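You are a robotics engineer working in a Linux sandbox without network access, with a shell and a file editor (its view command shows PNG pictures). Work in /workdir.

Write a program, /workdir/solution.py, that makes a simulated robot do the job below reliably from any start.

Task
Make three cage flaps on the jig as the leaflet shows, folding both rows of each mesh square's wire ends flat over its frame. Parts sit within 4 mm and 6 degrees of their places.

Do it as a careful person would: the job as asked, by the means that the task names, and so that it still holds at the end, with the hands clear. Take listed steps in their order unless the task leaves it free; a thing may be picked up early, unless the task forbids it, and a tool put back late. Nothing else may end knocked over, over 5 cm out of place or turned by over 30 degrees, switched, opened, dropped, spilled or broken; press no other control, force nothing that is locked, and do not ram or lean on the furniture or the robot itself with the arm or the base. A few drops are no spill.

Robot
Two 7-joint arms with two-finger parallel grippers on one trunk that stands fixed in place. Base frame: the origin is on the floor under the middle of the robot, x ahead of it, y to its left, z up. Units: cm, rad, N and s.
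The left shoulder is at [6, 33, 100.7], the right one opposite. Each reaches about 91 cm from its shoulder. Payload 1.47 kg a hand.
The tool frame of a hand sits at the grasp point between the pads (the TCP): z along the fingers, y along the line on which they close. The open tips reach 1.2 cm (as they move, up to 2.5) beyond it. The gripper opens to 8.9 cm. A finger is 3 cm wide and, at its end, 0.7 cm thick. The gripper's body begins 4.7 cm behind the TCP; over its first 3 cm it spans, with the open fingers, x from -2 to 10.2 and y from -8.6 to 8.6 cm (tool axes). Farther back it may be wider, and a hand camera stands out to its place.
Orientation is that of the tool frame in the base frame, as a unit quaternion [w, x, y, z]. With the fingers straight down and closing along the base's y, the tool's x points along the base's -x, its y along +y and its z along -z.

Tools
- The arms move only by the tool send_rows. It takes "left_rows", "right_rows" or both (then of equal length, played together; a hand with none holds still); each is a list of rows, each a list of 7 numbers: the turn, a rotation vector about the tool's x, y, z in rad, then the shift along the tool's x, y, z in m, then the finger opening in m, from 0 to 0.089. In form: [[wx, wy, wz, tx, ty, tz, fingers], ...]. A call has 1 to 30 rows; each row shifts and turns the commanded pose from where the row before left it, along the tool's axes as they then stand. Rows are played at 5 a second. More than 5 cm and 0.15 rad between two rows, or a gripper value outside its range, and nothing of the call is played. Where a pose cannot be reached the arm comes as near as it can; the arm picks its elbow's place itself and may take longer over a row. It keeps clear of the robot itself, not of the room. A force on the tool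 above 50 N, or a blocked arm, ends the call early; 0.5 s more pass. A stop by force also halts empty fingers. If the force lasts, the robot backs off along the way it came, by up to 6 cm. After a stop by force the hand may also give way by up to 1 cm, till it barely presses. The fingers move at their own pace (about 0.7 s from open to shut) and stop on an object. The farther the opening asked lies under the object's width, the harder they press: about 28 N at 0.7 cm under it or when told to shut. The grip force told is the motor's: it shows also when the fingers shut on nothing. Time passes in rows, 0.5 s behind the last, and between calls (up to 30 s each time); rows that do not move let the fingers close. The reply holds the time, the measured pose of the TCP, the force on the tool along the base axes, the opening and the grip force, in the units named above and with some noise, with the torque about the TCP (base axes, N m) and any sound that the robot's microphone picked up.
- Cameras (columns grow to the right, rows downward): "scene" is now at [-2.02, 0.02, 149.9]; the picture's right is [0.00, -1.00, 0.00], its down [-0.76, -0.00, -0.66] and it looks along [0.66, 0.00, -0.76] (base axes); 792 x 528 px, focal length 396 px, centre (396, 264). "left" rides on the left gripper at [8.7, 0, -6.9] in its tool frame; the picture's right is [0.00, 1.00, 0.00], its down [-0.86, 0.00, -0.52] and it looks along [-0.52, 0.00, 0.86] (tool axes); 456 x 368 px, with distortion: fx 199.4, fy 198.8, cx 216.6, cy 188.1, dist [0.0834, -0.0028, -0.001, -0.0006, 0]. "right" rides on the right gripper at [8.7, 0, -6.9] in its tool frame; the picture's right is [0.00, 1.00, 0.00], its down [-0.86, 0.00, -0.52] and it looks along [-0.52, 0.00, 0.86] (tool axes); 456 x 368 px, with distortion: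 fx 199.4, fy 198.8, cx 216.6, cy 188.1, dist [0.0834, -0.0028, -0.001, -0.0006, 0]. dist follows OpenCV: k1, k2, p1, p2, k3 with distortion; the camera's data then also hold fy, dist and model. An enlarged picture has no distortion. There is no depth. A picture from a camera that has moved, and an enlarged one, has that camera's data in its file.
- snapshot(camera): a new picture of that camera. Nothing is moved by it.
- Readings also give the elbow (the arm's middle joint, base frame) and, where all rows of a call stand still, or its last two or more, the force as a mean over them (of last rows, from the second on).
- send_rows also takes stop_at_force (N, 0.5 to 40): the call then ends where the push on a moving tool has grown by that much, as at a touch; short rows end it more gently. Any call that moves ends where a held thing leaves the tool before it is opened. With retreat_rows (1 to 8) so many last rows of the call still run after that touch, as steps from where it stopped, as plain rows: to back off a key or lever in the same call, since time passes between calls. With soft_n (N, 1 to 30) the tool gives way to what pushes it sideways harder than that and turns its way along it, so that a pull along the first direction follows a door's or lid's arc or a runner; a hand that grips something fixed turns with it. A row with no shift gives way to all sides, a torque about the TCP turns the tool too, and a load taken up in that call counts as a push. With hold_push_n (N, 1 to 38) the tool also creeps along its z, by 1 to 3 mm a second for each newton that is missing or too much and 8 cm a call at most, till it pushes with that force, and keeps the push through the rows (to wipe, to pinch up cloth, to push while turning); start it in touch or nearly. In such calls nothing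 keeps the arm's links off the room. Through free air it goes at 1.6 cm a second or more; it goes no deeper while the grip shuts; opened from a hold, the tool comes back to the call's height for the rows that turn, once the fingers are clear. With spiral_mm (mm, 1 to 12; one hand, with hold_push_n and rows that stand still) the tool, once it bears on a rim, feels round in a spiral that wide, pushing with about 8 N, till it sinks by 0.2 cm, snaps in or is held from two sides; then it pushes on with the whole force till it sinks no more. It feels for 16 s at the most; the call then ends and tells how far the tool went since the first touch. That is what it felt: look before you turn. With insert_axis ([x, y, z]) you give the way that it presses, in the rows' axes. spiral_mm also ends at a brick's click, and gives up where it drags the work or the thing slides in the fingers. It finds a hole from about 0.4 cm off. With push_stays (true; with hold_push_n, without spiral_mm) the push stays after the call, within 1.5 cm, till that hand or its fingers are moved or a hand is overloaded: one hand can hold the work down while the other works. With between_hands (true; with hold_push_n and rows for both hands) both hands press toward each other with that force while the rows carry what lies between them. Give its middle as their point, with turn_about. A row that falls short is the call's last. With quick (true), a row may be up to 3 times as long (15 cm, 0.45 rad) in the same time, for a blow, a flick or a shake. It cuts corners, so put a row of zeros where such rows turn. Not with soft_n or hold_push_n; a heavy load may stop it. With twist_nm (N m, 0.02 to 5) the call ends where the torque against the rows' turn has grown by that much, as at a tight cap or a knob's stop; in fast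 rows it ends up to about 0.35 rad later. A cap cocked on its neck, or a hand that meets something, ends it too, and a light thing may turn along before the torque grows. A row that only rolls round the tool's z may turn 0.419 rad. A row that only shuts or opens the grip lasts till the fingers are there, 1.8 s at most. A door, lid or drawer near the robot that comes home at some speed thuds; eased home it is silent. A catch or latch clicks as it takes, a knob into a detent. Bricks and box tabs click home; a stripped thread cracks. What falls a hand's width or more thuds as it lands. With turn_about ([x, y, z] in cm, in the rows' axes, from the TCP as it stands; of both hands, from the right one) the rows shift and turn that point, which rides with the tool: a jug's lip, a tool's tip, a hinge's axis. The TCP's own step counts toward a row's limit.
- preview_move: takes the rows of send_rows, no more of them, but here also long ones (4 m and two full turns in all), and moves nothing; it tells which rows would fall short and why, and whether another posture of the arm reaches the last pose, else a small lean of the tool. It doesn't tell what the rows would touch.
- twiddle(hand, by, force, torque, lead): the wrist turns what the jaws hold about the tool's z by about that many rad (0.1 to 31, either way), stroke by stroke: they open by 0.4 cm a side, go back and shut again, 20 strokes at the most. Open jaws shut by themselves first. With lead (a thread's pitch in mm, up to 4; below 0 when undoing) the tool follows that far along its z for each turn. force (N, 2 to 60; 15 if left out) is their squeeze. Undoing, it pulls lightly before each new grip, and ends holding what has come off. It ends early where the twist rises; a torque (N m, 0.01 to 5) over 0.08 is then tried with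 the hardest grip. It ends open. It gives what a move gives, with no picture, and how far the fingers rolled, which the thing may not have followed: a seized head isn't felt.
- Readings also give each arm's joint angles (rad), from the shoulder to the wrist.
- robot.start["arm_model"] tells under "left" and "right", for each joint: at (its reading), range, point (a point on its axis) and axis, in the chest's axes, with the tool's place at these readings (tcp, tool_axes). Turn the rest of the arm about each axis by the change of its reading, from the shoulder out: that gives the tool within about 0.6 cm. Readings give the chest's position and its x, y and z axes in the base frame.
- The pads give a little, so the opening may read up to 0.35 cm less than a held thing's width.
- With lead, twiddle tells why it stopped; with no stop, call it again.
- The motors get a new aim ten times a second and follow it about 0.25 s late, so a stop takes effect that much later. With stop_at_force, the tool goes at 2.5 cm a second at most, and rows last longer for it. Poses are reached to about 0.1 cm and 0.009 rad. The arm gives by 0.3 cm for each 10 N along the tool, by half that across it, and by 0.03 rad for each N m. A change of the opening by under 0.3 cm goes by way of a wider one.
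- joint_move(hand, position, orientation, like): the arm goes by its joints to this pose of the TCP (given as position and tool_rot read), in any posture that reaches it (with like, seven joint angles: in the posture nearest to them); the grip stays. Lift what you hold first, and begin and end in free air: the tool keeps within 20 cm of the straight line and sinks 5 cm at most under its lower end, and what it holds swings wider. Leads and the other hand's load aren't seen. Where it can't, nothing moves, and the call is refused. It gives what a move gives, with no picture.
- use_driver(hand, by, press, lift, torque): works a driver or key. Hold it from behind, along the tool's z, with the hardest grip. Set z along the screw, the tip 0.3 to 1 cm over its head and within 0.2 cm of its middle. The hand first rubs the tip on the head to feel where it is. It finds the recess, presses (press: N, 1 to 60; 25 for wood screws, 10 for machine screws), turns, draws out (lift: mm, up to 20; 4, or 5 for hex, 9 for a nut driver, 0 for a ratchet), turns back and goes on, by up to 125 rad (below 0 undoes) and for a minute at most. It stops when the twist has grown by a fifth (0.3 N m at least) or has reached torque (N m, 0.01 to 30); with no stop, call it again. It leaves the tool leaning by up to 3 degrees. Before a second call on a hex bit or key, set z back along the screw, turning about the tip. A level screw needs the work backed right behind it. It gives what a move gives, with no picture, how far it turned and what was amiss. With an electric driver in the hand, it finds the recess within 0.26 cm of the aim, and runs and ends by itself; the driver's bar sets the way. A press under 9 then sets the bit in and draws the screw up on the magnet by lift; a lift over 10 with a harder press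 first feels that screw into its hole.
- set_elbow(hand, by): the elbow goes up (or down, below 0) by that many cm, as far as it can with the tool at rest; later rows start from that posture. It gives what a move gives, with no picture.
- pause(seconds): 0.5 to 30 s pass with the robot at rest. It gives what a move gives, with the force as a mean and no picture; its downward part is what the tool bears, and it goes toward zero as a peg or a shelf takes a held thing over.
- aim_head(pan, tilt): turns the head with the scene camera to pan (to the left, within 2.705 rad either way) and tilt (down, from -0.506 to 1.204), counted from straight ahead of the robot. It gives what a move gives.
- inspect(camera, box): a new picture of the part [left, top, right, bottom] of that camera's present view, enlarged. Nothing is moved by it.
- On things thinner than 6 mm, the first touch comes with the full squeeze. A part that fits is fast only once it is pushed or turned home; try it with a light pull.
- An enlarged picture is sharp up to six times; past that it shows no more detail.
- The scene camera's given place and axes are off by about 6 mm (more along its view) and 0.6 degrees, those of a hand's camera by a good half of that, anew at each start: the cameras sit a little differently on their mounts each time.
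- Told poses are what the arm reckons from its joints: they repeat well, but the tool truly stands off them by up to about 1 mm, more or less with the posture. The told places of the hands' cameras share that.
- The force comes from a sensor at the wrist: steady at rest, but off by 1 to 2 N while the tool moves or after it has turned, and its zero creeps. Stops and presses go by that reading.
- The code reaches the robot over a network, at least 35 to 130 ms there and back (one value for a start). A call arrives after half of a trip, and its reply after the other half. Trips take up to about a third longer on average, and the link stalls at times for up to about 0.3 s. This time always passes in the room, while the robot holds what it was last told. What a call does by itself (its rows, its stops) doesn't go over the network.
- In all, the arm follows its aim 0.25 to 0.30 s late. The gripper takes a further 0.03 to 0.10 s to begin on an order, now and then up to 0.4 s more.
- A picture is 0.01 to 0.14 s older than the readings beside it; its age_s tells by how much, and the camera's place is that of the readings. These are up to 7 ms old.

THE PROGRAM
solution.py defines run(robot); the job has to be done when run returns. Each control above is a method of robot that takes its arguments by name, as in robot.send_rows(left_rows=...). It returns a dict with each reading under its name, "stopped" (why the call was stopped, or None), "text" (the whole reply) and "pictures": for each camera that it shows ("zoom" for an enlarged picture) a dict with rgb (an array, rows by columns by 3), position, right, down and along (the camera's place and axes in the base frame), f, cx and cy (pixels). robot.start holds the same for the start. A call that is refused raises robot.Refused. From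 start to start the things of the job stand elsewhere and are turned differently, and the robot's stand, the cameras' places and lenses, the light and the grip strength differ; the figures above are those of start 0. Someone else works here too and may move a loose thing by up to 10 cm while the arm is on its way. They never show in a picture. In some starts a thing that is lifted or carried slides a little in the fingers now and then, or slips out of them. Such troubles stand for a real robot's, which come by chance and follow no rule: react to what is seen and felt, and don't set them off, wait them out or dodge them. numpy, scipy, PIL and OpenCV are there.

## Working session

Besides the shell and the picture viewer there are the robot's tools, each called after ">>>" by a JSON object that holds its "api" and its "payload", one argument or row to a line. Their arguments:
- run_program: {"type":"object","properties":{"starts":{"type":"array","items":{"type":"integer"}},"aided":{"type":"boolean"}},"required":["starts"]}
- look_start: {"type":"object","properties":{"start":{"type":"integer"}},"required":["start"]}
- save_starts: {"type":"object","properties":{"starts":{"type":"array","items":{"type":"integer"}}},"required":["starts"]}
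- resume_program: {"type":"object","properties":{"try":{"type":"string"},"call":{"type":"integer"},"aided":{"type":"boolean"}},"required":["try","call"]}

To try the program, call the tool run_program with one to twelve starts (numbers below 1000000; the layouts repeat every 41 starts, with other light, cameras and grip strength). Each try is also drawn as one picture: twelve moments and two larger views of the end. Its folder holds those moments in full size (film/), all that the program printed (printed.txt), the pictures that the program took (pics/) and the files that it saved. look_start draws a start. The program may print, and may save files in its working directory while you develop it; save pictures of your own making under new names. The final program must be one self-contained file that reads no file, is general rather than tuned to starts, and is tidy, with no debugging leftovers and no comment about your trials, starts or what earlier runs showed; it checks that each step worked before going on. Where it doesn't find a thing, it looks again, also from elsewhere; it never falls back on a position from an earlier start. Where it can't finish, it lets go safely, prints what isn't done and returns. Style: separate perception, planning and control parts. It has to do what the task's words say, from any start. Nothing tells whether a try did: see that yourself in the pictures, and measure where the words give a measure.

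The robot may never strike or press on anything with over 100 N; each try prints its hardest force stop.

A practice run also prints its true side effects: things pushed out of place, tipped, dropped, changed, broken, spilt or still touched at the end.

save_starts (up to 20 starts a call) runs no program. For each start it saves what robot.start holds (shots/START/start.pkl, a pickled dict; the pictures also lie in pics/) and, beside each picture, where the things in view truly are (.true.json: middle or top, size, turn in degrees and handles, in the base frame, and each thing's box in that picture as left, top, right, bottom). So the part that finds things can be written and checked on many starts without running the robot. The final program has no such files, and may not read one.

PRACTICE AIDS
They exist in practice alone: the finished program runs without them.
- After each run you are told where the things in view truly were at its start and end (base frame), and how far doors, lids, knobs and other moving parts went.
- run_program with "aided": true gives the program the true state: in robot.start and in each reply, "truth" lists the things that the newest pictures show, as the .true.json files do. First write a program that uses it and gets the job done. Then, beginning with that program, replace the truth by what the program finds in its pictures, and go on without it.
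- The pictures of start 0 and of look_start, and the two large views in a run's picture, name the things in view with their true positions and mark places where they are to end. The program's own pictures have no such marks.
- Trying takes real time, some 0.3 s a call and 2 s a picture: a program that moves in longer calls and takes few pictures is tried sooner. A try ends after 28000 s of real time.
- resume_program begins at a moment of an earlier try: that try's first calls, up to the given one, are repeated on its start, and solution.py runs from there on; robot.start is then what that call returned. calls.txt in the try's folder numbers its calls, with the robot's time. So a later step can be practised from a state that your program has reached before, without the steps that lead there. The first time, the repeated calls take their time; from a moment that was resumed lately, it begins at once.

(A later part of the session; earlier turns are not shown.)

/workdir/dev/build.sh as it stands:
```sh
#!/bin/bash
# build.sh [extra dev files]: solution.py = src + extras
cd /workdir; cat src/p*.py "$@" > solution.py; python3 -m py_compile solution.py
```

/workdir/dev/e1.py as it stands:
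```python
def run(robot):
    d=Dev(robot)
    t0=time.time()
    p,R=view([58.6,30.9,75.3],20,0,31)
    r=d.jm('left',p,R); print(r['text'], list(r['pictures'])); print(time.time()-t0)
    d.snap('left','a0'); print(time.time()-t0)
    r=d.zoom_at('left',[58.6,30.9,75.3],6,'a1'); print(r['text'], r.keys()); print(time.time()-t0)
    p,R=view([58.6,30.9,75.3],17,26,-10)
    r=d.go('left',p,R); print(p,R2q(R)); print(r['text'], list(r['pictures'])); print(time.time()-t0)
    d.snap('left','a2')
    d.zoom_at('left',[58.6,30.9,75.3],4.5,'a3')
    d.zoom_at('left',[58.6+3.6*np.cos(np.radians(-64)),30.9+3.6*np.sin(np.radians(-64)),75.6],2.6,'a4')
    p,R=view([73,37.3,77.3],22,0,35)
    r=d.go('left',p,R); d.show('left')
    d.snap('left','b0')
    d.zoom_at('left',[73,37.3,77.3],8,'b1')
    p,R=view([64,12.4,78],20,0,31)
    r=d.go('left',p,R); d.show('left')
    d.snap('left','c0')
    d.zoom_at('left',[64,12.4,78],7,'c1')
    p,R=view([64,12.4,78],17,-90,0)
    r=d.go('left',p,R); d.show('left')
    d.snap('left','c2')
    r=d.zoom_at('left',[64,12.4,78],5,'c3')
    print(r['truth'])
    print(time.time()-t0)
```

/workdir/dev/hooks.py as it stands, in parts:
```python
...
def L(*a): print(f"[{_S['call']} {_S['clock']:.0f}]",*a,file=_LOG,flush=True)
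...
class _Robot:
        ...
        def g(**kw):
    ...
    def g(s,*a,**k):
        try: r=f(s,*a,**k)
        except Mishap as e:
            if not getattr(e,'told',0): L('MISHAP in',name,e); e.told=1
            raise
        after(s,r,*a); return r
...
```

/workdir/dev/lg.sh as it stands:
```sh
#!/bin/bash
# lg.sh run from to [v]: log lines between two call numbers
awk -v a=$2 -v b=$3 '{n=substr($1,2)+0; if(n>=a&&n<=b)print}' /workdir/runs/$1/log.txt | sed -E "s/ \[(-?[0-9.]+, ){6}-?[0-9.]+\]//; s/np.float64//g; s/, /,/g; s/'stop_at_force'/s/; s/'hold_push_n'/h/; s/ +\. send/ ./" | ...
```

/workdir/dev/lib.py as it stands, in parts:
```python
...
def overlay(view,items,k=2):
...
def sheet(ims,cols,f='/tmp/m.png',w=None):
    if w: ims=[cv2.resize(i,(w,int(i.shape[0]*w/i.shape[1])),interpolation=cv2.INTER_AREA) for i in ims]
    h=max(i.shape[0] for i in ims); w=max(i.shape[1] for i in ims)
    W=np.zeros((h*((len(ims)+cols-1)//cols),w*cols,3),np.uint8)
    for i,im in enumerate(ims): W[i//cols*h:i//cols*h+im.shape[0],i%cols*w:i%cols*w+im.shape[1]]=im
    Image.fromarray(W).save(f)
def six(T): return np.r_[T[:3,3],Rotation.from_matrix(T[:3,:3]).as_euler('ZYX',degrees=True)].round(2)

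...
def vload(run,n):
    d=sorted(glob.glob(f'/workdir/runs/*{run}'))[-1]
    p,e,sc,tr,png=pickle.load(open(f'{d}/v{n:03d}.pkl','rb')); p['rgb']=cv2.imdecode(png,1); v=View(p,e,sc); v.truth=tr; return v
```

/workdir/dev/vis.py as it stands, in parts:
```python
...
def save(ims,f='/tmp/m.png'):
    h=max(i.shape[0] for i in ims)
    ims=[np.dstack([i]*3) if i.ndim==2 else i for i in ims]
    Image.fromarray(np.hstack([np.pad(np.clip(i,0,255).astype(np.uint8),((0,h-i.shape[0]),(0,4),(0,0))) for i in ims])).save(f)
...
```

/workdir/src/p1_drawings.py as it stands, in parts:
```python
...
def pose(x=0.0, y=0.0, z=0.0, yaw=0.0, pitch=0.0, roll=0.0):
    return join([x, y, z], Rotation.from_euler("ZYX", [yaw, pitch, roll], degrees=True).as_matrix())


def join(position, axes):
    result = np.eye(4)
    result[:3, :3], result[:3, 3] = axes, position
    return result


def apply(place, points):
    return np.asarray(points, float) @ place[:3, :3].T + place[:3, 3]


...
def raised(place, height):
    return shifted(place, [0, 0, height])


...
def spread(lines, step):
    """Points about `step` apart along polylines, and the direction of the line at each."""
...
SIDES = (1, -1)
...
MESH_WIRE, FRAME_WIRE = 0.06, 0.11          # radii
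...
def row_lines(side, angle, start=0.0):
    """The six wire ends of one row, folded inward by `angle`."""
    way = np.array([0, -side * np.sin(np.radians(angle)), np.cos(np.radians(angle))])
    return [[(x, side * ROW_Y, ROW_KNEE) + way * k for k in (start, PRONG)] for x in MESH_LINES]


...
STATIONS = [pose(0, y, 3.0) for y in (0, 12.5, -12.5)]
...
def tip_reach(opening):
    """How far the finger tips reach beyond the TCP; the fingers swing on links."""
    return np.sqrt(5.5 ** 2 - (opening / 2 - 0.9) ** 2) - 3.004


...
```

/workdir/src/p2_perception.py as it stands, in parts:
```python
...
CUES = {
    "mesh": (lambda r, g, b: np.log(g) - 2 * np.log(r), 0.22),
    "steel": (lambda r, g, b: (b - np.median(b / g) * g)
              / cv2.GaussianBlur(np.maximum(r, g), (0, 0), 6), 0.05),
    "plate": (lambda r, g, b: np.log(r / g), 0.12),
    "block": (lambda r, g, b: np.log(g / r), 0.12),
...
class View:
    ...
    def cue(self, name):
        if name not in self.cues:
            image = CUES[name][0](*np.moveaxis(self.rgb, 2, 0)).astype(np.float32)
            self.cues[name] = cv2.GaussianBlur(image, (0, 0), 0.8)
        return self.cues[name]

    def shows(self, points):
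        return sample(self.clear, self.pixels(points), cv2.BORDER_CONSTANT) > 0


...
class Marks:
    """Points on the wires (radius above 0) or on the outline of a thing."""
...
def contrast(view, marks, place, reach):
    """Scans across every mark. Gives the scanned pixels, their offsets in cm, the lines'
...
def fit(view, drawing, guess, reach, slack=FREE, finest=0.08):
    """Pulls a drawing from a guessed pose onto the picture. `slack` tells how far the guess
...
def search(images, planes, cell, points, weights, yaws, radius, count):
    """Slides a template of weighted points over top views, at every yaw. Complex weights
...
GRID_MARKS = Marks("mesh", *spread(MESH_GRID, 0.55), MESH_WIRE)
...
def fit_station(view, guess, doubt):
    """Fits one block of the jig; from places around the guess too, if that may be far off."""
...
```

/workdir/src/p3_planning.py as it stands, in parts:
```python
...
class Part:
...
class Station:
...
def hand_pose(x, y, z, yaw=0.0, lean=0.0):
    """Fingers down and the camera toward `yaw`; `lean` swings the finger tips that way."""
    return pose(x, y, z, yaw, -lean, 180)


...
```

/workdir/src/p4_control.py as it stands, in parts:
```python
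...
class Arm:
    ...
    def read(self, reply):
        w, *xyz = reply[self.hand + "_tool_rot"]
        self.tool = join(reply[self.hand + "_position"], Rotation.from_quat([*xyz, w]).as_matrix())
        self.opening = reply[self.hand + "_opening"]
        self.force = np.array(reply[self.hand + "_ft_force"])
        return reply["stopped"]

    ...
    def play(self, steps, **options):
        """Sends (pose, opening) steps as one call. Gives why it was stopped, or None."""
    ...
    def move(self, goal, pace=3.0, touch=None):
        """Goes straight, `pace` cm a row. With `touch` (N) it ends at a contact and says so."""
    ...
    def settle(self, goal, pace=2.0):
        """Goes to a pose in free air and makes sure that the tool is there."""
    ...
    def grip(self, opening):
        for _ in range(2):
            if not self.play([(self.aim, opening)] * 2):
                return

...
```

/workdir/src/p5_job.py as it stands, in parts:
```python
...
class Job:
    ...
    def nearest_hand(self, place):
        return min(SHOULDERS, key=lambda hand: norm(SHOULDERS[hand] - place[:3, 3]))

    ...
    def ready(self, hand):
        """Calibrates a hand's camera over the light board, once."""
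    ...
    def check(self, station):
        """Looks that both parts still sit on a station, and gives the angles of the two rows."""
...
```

View /tmp/m.png

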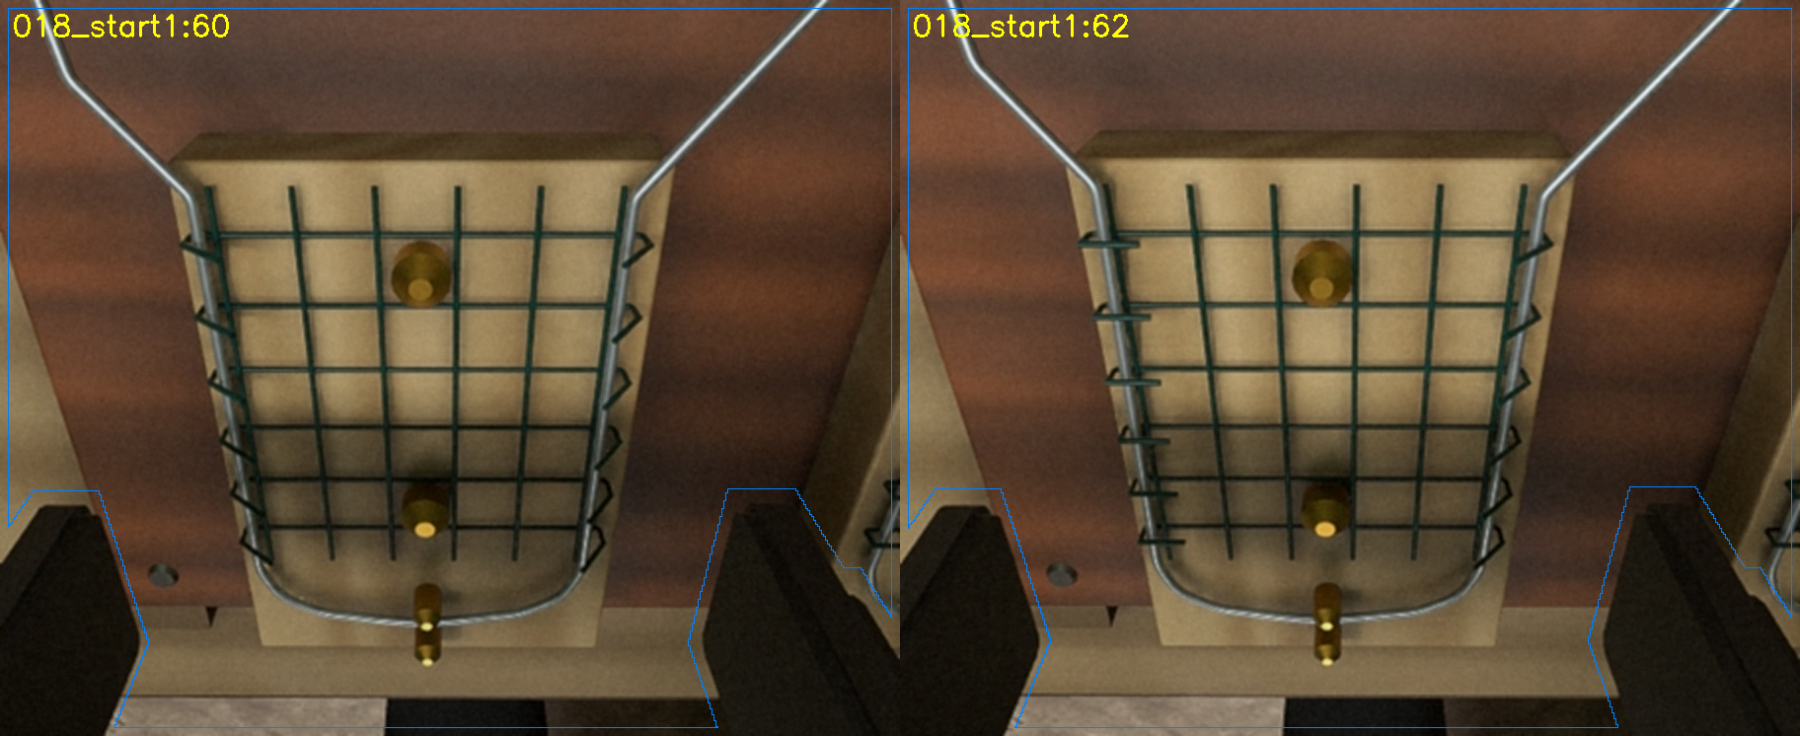

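```bash
cd /workdir; cat > dev/x1.py <<'E'
def prep(robot,y0):
    job=Job(_Robot(robot)); job.bench=pose(64.975,y0,75.2)
    job.stations=[Station(job.bench@d) for d in STATIONS]
    for s in job.stations: s.parts={'mesh':Part('mesh',s.place),'frame':Part('frame',raised(s.place,.3))}
    return job
def rel(arm,st,tag=''):
    p=(inv(st.place)@arm.tool)[:3,3]; L('REL',tag,'x %.2f y %.2f h %.2f o %.2f'%(p[0],p[1],p[2]-tip_reach(arm.opening),arm.opening),arm.force)
def run(robot):
    job=prep(robot,-10)
    V={2:[(7.0,0),(6.6,0),(6.2,0),(5.9,.15),(5.6,.35),(5.3,.55),(5.0,.6)],
       0:[(7.0,0),(6.6,0),(6.2,0.05),(5.9,.3),(5.7,.55),(5.5,.8),(5.3,1.0),(5.1,1.1)],
       1:[(7.0,0),(6.6,0),(6.2,0.1),(5.9,.35),(5.7,.7),(5.5,1.0),(5.3,1.3),(5.1,1.5)]}
    for i in (2,0,1):
        st=job.stations[i]; arm=job.arms[job.nearest_hand(st.place)]; job.ready(arm.hand); job.check(st)
        tool=st.place@hand_pose(0,0,1.05+tip_reach(7.35)); arm.asked=8.1; arm.settle(tool,1.0)
        arm.play([(raised(tool,-d),o) for o,d in V[i]]); rel(arm,st)
        arm.move(raised(tool,1.2)); job.check(st)
E
bash dev/build.sh dev/hooks.py dev/x1.py
```

```text
(no output)
```

>>> {"api": "resume_program", "payload": {
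  "try": "018_start1",
  "call": 228,
  "aided": true
}}

```text
start 1: the program crashed; ended at 354 s after 53 calls; force stops 0; side effects: none; picture: runs/019_start1/film.png
truly, at the start (base frame, cm): pronged mesh square middle [56.5, 25.5, 75.4], turned -31.0 degrees; bent flap frame middle [79.1, 27.3, 77.3], turned -90.0 degrees; pronged mesh square middle [70.0, 17.0, 75.4], turned -90.0 degrees; bent flap frame middle [79.1, -35.7, 77.3], turned -90.0 degrees; pronged mesh square middle [56.0, -40.6, 75.4], turned -132.0 degrees; bent flap frame middle [79.1, -47.4, 77.3], turned -90.0 degrees; flap jig middle [68.5, -9.3, 77.1], turned -90.0 degrees
truly, at the end (base frame, cm): pronged mesh square middle [65.0, -22.6, 78.4], turned -90.0 degrees; bent flap frame middle [72.3, 3.2, 79.3], turned -97.0 degrees; pronged mesh square middle [65.4, 3.8, 79.1], turned -97.0 degrees; bent flap frame middle [72.0, -9.7, 78.5], turned -90.0 degrees; pronged mesh square middle [65.0, -10.1, 78.4], turned -90.0 degrees; bent flap frame middle [72.2, -22.4, 78.5], turned -90.0 degrees; row of wire ends middle [65.0, 0.6, 80.2], turned to 41.4 degrees (shut -30.0, open 105.0); row of wire ends middle [65.8, 7.0, 78.9], turned to 71.5 degrees (shut -30.0, open 105.0); flap jig middle [68.5, -9.2, 77.1], turned -90.0 degrees; cage flap job board middle [78.5, -10.0, 75.6], turned -90.0 degrees; leaflet middle [95.8, -6.0, 88.5], turned -90.0 degrees
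truly, parts that move: row of wire ends turns from -30 (shut) to 105 (open) degrees: 1.1 at the start, 1.1 to 1.1 on the way, 1.1 at the end; row of wire ends turns from -30 (shut) to 105 (open) degrees: 0 at the start, 0 to 0 on the way, 0 at the end; row of wire ends turns from -30 (shut) to 105 (open) degrees: -0 at the start, -0 to -0 on the way, -0 at the end; row of wire ends turns from -30 (shut) to 105 (open) degrees: -0 at the start, -0 to -0 on the way, -0 at the end; row of wire ends turns from -30 (shut) to 105 (open) degrees: 58.6 at the start, 58.6 to 58.6 on the way, 58.6 at the end; row of wire ends turns from -30 (shut) to 105 (open) degrees: 63.7 at the start, 63.7 to 63.7 on the way, 63.7 at the end; row of wire ends turns from -30 (shut) to 105 (open) degrees: 17.3 at the start, 17.3 to 17.3 on the way, 17.3 at the end; row of wire ends turns from -30 (shut) to 105 (open) degrees: 60.6 at the start, 60.6 to 60.6 on the way, 60.6 at the end
Traceback (most recent call last):
  File "solution.py", line 1336, in run
    arm.move(raised(tool,1.2)); job.check(st)
                                ~~~~~~~~~^^^^
  File "solution.py", line 1299, in g
    try: r=f(s,*a,**k)
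           ~^^^^^^^^^^
  File "solution.py", line 1162, in check
    view = self.measure(station)
  File "solution.py", line 949, in measure
    return self.watch(arm, station, doubt)
           ~~~~~~~~~~^^^^^^^^^^^^^^^^^^^^^
  File "solution.py", line 1299, in g
    try: r=f(s,*a,**k)
           ~^^^^^^^^^^
  File "solution.py", line 931, in watch
    self.confirm(station, "mesh", grid if grid.share > 0.6 else None)
    ~~~~~~~~~~~~^^^^^^^^^^^^^^^^^^^^^^^^^^^^^^^^^^^^^^^^^^^^^^^^^^^^^
  File "solution.py", line 941, in confirm
    raise Mishap(f"a {kind} has come off its place")
<run_path>.Mishap: a mesh has come off its place
```

```bash
cd /workdir; cat > dev/ck.sh <<'E'
#!/bin/bash
grep 'REL\|CHECK\|MISHAP\|REFUSED' /workdir/runs/$1/log.txt | sed -E 's/square\[[^]]*\][^ ]* //; s/frame\[[^]]*\][^ ]* //; s/\[\[.*\]\]//' | cut -c1-200
E
chmod +x dev/ck.sh; dev/ck.sh 019_start1; dev/lg.sh 019_start1 46 53
```

```text
[14 302] CHECK 2 [3, 3]  row1.1 row0.0
[16 307] REL  x 0.22 y 0.13 h 0.91 o 5.17 [-2.4  0.8 12.3]
[22 313] CHECK 3 [60, 66]  row58.6 row63.7
[27 318] CHECK 4 [3, 3]  row-0.0 row-0.0
[29 322] REL  x 0.27 y 0.32 h 0.75 o 5.20 [-3.1  1.3 15.8]
[35 328] CHECK 5 [63, 78]  row60.6 row76.6
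[46 344] CHECK 7 [21, 21]  row17.3 row17.7
[48 349] REL  x 0.21 y -0.89 h 0.42 o 5.00 [ 0.  -1.3  0.7]
[53 354] MISHAP in watch a mesh has come off its place
[46 344]  watch 7 [64.91,2.49,78.11,0.28,0.26,0.02]
[46 344] CHECK 7 [21,21] [[-0.11,0.04,-0.01,-1.37,0.12,0.09],[-0.18,0.15,0.32,-1.33,0.1,-0.17]] frame[64.74,2.55,78.5]-1.0,0 square[64.9,2.5,78.4]-1.0,0 row17.3 row17.7
[47 346] . l 4  [64.95,2.49,80.99] F [-0.2,0.1,-0.1] o 8.09 0.0 
[48 349] . l 8  [65.13,1.6,80.79] F [0.0,-1.3,0.7] o 5.0 0.7 stopped in row 8 (left hand): the held thing left the tool; the commanded pose is now the measured one
[48 349] REL  x 0.21 y -0.89 h 0.42 o 5.00 [ 0.  -1.3  0.7]
[49 350] . l 2  [64.97,2.54,82.05] F [0.1,0.6,-0.3] o 5.37 0.0 
[50 351] . l 2  [63.96,2.56,82.61] F [0.0,0.2,-0.1] o 5.03 0.0 
[51 353] . l 2  [63.98,2.56,82.53] F [0.0,0.3,-0.3] o 8.84 0.0 
[53 354] MISHAP in watch a mesh has come off its place
```

```bash
cd /workdir; sed -n '1,7p' dev/x1.py > dev/x0.py; cat > dev/x2.py <<'E'
def run(robot):
    job=prep(robot,-10)
    for i,last,y0,ye in ((2,5.9,0.0,2.45),(0,5.9,0.3,2.4),(1,5.9,-0.2,2.6)):
        st=job.stations[i]; arm=job.arms[job.nearest_hand(st.place)]; job.ready(arm.hand); job.check(st)
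        tool=st.place@hand_pose(0,0,1.05+tip_reach(7.35)); arm.asked=8.1; arm.settle(tool,1.0)
        arm.play([(tool,o) for o in (7,6.6,6.2,last)]); rel(arm,st)
        arm.move(raised(tool,1.2)); an=job.check(st)
        for side,a in zip(SIDES,an):
            yt=3.6-.8*np.sin(np.radians(a)); ht=.56+.8*np.cos(np.radians(a)); T=lambda y,h: st.place@hand_pose(0,side*y,h+tip_reach(0))
            arm.move(T(yt+y0,1.9)); arm.grip(0); arm.settle(T(yt+y0,ht+.1))
            for y,h in ((yt+y0-.1,ht-.3),(ye,ht-.75),(ye,-.1),(ye,-.45)):
                arm.move(T(y,h),0.25); rel(arm,st,'%d %.2f %.2f'%(side,y,h))
            arm.move(T(2.9,.5),.4); arm.move(T(2.9,1.9),.6); rel(arm,st)
        job.check(st)
E
bash dev/build.sh dev/hooks.py dev/x0.py dev/x2.py
```

```text
(no output)
```

>>> {"api": "resume_program", "payload": {
  "try": "018_start1",
  "call": 228,
  "aided": true
}}

```text
start 1: the program crashed; ended at 440 s after 126 calls; force stops 0; side effects: none; picture: runs/020_start1/film.png
truly, at the start (base frame, cm): pronged mesh square middle [56.5, 25.5, 75.4], turned -31.0 degrees; bent flap frame middle [79.1, 27.3, 77.3], turned -90.0 degrees; pronged mesh square middle [70.0, 17.0, 75.4], turned -90.0 degrees; bent flap frame middle [79.1, -35.7, 77.3], turned -90.0 degrees; pronged mesh square middle [56.0, -40.6, 75.4], turned -132.0 degrees; bent flap frame middle [79.1, -47.4, 77.3], turned -90.0 degrees; flap jig middle [68.5, -9.3, 77.1], turned -90.0 degrees
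truly, at the end (base frame, cm): pronged mesh square middle [64.9, -22.5, 78.4], turned -90.0 degrees; bent flap frame middle [71.9, 2.9, 78.5], turned -90.0 degrees; pronged mesh square middle [64.9, 2.6, 78.4], turned -90.0 degrees; bent flap frame middle [72.0, -9.9, 78.5], turned -91.0 degrees; pronged mesh square middle [64.9, -10.1, 78.4], turned -91.0 degrees; bent flap frame middle [72.0, -22.4, 78.5], turned -91.0 degrees; row of wire ends middle [64.9, -0.6, 78.7], turned to 87.3 degrees (shut -30.0, open 105.0); row of wire ends middle [64.9, 5.7, 78.6], turned to 100.7 degrees (shut -30.0, open 105.0); flap jig middle [68.5, -9.3, 77.1], turned -90.0 degrees; cage flap job board middle [78.5, -10.0, 75.6], turned -90.0 degrees; leaflet middle [95.8, -6.0, 88.5], turned -90.0 degrees
truly, parts that move: row of wire ends turns from -30 (shut) to 105 (open) degrees: 1.1 at the start, 1.1 to 1.1 on the way, 1.1 at the end; row of wire ends turns from -30 (shut) to 105 (open) degrees: 0 at the start, 0 to 0 on the way, 0 at the end; row of wire ends turns from -30 (shut) to 105 (open) degrees: -0 at the start, -0 to -0 on the way, -0 at the end; row of wire ends turns from -30 (shut) to 105 (open) degrees: -0 at the start, -0 to -0 on the way, -0 at the end; row of wire ends turns from -30 (shut) to 105 (open) degrees: 36.6 at the start, 36.6 to 89.9 on the way, 89.9 at the end; row of wire ends turns from -30 (shut) to 105 (open) degrees: 37.1 at the start, 37.1 to 37.1 on the way, 37.1 at the end; row of wire ends turns from -30 (shut) to 105 (open) degrees: 37.2 at the start, 37.2 to 52 on the way, 52 at the end; row of wire ends turns from -30 (shut) to 105 (open) degrees: 37.1 at the start, 37.1 to 37.1 on the way, 37.1 at the end
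Traceback (most recent call last):
  File "solution.py", line 1340, in run
    job.check(st)
    ~~~~~~~~~^^^^
  File "solution.py", line 1299, in g
    try: r=f(s,*a,**k)
           ~^^^^^^^^^^
  File "solution.py", line 1166, in check
    raise Mishap("a row of wire ends does not show")
<run_path>.Mishap: a row of wire ends does not show
```

```bash
cd /workdir; dev/ck.sh 020_start1
```

```text
[14 302] CHECK 2 [3, 6]  row1.1 row0.0
[16 306] REL  x 0.05 y -0.00 h 1.09 o 6.19 [-0.5  0.   4.2]
[22 313] CHECK 3 [39, 39]  row37.2 row37.1
[26 318] REL 1 3.00 0.88 x 0.08 y 3.17 h 1.17 o 0.00 [-0.9  2.4  4.5]
[27 319] REL 1 2.45 0.43 x 0.11 y 3.01 h 1.01 o 0.00 [-0.8  5.1  7. ]
[28 321] REL 1 2.45 -0.10 x 0.15 y 2.81 h 0.61 o 0.00 [-0.9  3.5  8.6]
[29 322] REL 1 2.45 -0.45 x 0.18 y 2.82 h 0.50 o 0.00 [-3.   3.1 12.7]
[31 324] REL  x 0.02 y 2.89 h 1.92 o 0.00 [ 0.2  0.1 -0.5]
[35 329] REL -1 3.00 0.88 x 0.10 y -3.18 h 1.19 o 0.00 [-1.6 -2.1  4.2]
[36 330] REL -1 2.45 0.43 x 0.17 y -2.94 h 0.94 o 0.00 [-2.1 -5.1  6.9]
[37 331] REL -1 2.45 -0.10 x 0.22 y -2.79 h 0.61 o 0.00 [-2.9 -3.7  9.4]
[38 332] REL -1 2.45 -0.45 x 0.25 y -2.75 h 0.52 o 0.00 [-2.9 -4.2 11.8]
[40 335] REL  x 0.07 y -2.92 h 1.96 o 0.00 [ 0.2 -0.1 -0.3]
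[46 342] CHECK 4 [90, 90]  row89.6 row89.9
[51 346] CHECK 5 [3, 3]  row-0.0 row-0.0
[53 351] REL  x 0.11 y 0.05 h 1.17 o 6.15 [-1.3 -0.3  6. ]
[59 357] CHECK 6 [42, 39]  row38.3 row34.9
[63 362] REL 1 3.26 0.85 x 0.07 y 3.46 h 1.19 o 0.00 [0.7 1.5 3.1]
[64 364] REL 1 2.40 0.40 x 0.03 y 3.18 h 0.99 o 0.00 [1.6 7.4 5.3]
[65 365] REL 1 2.40 -0.10 x 0.02 y 3.01 h 0.69 o 0.00 [-1.   4.8  8.4]
[66 366] REL 1 2.40 -0.45 x 0.08 y 3.00 h 0.56 o 0.00 [-2.1  4.2 11.4]
[68 368] REL  x 0.00 y 2.94 h 1.89 o 0.00 [ 0.3  0.  -0.6]
[72 373] REL -1 3.30 0.88 x 0.07 y -3.29 h 1.19 o 0.00 [-0.8 -0.9  4.1]
[73 375] REL -1 2.40 0.43 x 0.18 y -2.92 h 0.87 o 0.00 [-2.3 -6.2  6.6]
[74 376] REL -1 2.40 -0.10 x 0.26 y -2.61 h 0.57 o 0.00 [-0.3 -3.7  8.3]
[75 377] REL -1 2.40 -0.45 x 0.28 y -2.59 h 0.49 o 0.00 [-2.6 -3.8 11.8]
[77 380] REL  x 0.01 y -2.90 h 1.92 o 0.00 [ 0.1  0.1 -0.4]
[83 386] CHECK 7 [87, 90]  row85.3 row91.2
[94 402] CHECK 9 [21, 21]  row17.3 row17.7
[96 406] REL  x 0.07 y -0.08 h 1.25 o 5.98 [-0.7  0.   5. ]
[102 412] CHECK 10 [57, 48]  row45.6 row53.7
[106 417] REL 1 2.63 0.70 x 0.06 y 2.74 h 1.11 o 0.00 [-0.7  1.8  5.4]
[107 418] REL 1 2.60 0.25 x 0.16 y 2.73 h 0.99 o 0.00 [-2.2  2.8  8.8]
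[108 419] REL 1 2.60 -0.10 x 0.19 y 2.61 h 0.71 o 0.00 [-1.4  2.   9.2]
[109 420] REL 1 2.60 -0.45 x 0.24 y 2.59 h 0.50 o 0.00 [-2.2  1.9  9.8]
[111 423] REL  x 0.02 y 2.98 h 2.01 o 0.00 [ 0.1  0.1 -0.5]
[115 427] REL -1 2.71 0.80 x 0.03 y -2.84 h 1.22 o 0.00 [ 0.5 -1.7  2.9]
[116 428] REL -1 2.60 0.35 x 0.04 y -3.02 h 1.21 o 0.00 [ 0.5 -3.1  4. ]
[117 429] REL -1 2.60 -0.10 x 0.10 y -2.95 h 0.89 o 0.00 [-0.5 -2.8  9.5]
[118 430] REL -1 2.60 -0.45 x 0.13 y -2.89 h 0.64 o 0.00 [-1.  -1.3 11.3]
[120 433] REL  x 0.04 y -2.83 h 2.03 o 0.00 [ 0.1  0.1 -0.4]
[126 439] MISHAP in check a row of wire ends does not show
```

```bash
cd /workdir; cat > /tmp/a4.py <<'E'
exec(open('/workdir/dev/lib.py').read())
v=vload('020_start1',11)
st=fit_station(v,pose(65,2.5,78.2),.15); g=fit(v,grid_drawing,st.place,.5); print(six(st.place),six(g.place),g.share)
for side in SIDES:
    sc=[]
    for angle in np.arange(-30,108,6):
        marks = Marks("mesh", *spread(row_lines(side, angle, 0.45), 0.1), MESH_WIRE)
        sm = contrast(v, marks, g.place, 0)[3]; sh=v.shows(apply(g.place,marks.points)); sc.append(np.tanh(sm[sh,2]/1.5).mean())
    print(np.round(sc,2))
sm = contrast(v, GRID_MARKS, g.place, 0)[3][:,2]; print(np.percentile(sm,[10,50,90]))
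c=v.cue('mesh'); c=np.clip((c-np.median(c))*150+80,0,255).astype(np.uint8)
sheet([overlay(v,[]),cv2.resize(np.dstack([c]*3),None,fx=2,fy=2)],2)
E
python3 /tmp/a4.py
```

```text
[64.99  2.42 78.05  0.29  0.3   0.  ] [64.86  2.52 78.05  0.32  0.24 -0.04] 0.9513888888888888
[ 0.    0.   -0.   -0.   -0.    0.    0.01  0.03  0.06 -0.03 -0.14 -0.12 -0.06 -0.02 -0.07 -0.01  0.03 -0.07 -0.16 -0.18 -0.09  0.06  0.15]
[-0.   -0.    0.01  0.04  0.07  0.04 -0.09 -0.13 -0.06 -0.02 -0.02 -0.   -0.01 -0.13 -0.18 -0.18 -0.24 -0.11  0.19  0.41  0.42  0.18 -0.15]
[0.552 0.819 1.164]
```

View /tmp/m.png

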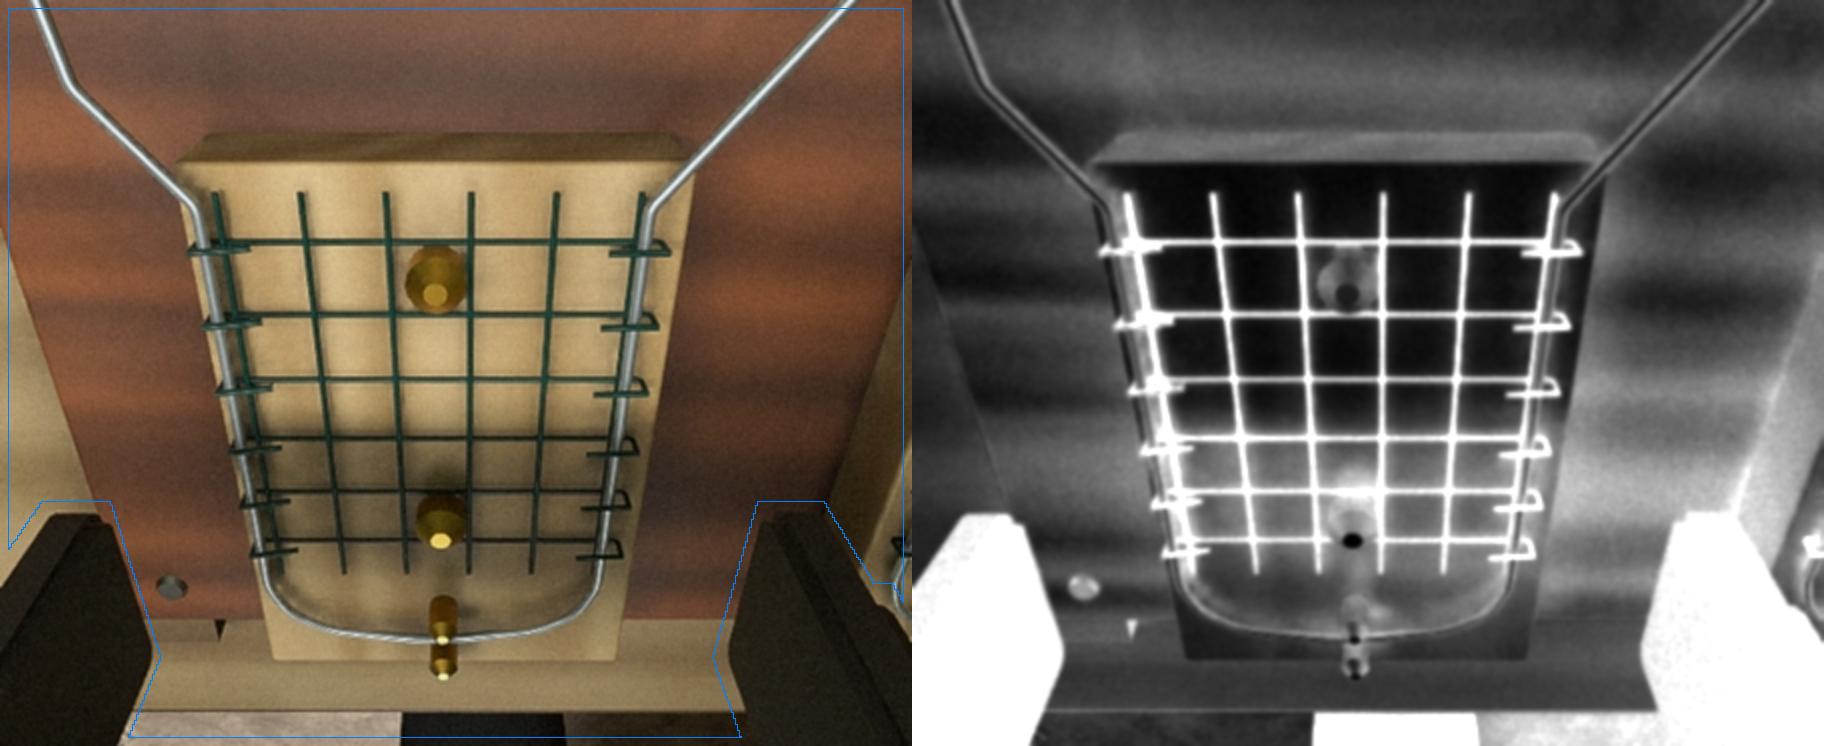

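```bash
cd /workdir; cat > /tmp/a5.py <<'E'
exec(open('/workdir/dev/lib.py').read())
import re
def curve(v,P,side,w):
    ref=np.median(contrast(v, GRID_MARKS, P, 0)[3][:,2]); sc=[]
    for angle in np.arange(-30,108,3):
        marks = Marks("mesh", *spread(row_lines(side, angle, 0.45), 0.1), MESH_WIRE)
        c=contrast(v, marks, P, 0); sm=c[3][:,2]; stc=c[4][:,2]*CUES['mesh'][1]; sh=v.shows(apply(P,marks.points))
        sc.append(np.tanh((sm+w*(sm-stc))[sh]/ref/1.5).mean())
    return ndimage.gaussian_filter1d(sc,1)
out=[]
for run in sys.argv[1:]:
    txt=open(f'/workdir/runs/{run}/log.txt').read()
    ns=[int(n) for n in re.findall(r'CHECK (\d+)',txt)]+([11] if run=='020_start1' else [])
    for n in ns:
        v=vload(run,n); s=eval(re.search(rf'watch {n} (\[.*?\])',txt).group(1)); P=fit(v,grid_drawing,pose(*s),.5).place
        for side in SIDES:
            t=[t['now'] for t in v.truth if 'now' in t and norm(apply(P,[0,side*3.4,.6])-t['centre'])<1.5]
            if not t: continue
            r=[t[0]]
            for w in (0,.4,.7):
                c=curve(v,P,side,w); A=np.arange(-30,108,3); r+=[A[c.argmax()]-t[0],c.max(),c[abs(A-t[0])>20].max()]
            out.append(r)
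out=np.array(sorted(out)); np.set_printoptions(precision=2)
for a,b in ((-30,10),(10,45),(45,70),(70,88),(88,95),(95,106)):
    o=out[(out[:,0]>=a)&(out[:,0]<b)]; print(a,b,len(o),' | '.join('err %.0f..%.0f peak>%.2f rival<%.2f'%(o[:,k].min(),o[:,k].max(),o[:,k+1].min(),o[:,k+2].max()) for k in (1,4,7)))
E
python3 /tmp/a5.py 018_start1 018_start4 018_start7 019_start1 020_start1
```

```text
-30 10 24 err 2..6 peak>0.38 rival<0.07 | err 3..6 peak>0.40 rival<0.16 | err 3..6 peak>0.42 rival<0.23
10 45 16 err 2..4 peak>0.41 rival<0.11 | err 1..4 peak>0.44 rival<0.17 | err 1..4 peak>0.45 rival<0.22
45 70 24 err 1..4 peak>0.45 rival<0.10 | err 1..4 peak>0.51 rival<0.15 | err -0..4 peak>0.55 rival<0.19
70 88 9 err -0..3 peak>0.16 rival<0.11 | err -1..3 peak>0.22 rival<0.18 | err -1..2 peak>0.27 rival<0.22
88 95 18 err -3..2 peak>0.18 rival<0.09 | err -3..1 peak>0.25 rival<0.13 | err -3..1 peak>0.29 rival<0.22
95 106 7 err 1..4 peak>0.18 rival<0.11 | err 1..4 peak>0.27 rival<0.18 | err 1..4 peak>0.32 rival<0.23
```

```bash
cd /workdir; ls runs/002_start4 runs/003_start4 runs/002_start4/pics | head -40; grep -n 'zoom\|inspect' dev/e1.py dev/e2.py | head
```

```text
runs/002_start4:
calls.txt
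film
film.png
pics
printed.txt
solution.py

runs/002_start4/pics:
000_left.json
000_left.png
000_right.json
000_right.png
000_scene.json
000_scene.png
001_zoom.json
001_zoom.png
002_zoom.json
002_zoom.png
003_zoom.json
003_zoom.png
004_zoom.json
004_zoom.png
005_zoom.json
005_zoom.png
006_zoom.json
006_zoom.png
007_zoom.json
007_zoom.png
008_zoom.json
008_zoom.png
009_zoom.json
009_zoom.png
010_zoom.json
010_zoom.png

runs/003_start4:
a0.pkl
a1.pkl
a2.pkl
dev/e1.py:7:    r=d.zoom_at('left',[58.6,30.9,75.3],6,'a1'); print(r['text'], r.keys()); print(time.time()-t0)
dev/e1.py:11:    d.zoom_at('left',[58.6,30.9,75.3],4.5,'a3')
dev/e1.py:12:    d.zoom_at('left',[58.6+3.6*np.cos(np.radians(-64)),30.9+3.6*np.sin(np.radians(-64)),75.6],2.6,'a4')
dev/e1.py:16:    d.zoom_at('left',[73,37.3,77.3],8,'b1')
dev/e1.py:20:    d.zoom_at('left',[64,12.4,78],7,'c1')
dev/e1.py:24:    r=d.zoom_at('left',[64,12.4,78],5,'c3')
dev/e2.py:19:        r=d.zoom(h,[110,120,330,300],f'g{o}'); d.truth(r,'row')
dev/e2.py:21:    r=d.zoom(h,[110,120,330,300],'lift'); d.truth(r)
dev/e2.py:22:    r=d.zoom('scene',[250,210,350,290],'s')
```

```bash
cd /workdir; cat runs/002_start4/solution.py | head -20; python3 - <<'E'
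from PIL import Image
ims=[Image.open(f'/workdir/runs/002_start4/pics/{i:03d}_zoom.png').resize((660,440)) for i in range(1,7)]
W=Image.new('RGB',(1980,880))
for i,im in enumerate(ims): W.paste(im,(i%3*660,i//3*440))
W.save('/tmp/m.png')
E
```

```text
from PIL import Image
def run(robot):
    print(robot.start.get('truth'))
    print([m for m in dir(robot) if not m.startswith('_')])
    boxes={'leaf':[325,115,465,220],'l1':[328,125,378,175],'l2':[372,125,422,175],'l3':[415,125,465,175],'l4':[328,170,378,220],'l5':[372,170,422,220],'l6':[412,170,462,220],'jig':[325,215,480,300],'left':[245,205,345,300],'right':[470,215,570,305]}
    for k,b in boxes.items():
        r=robot.inspect(camera='scene',box=b)
        p=r['pictures']['zoom']
        print(k,p['rgb'].shape,{a:b for a,b in p.items() if a!='rgb'})
        print(r['text'])
```

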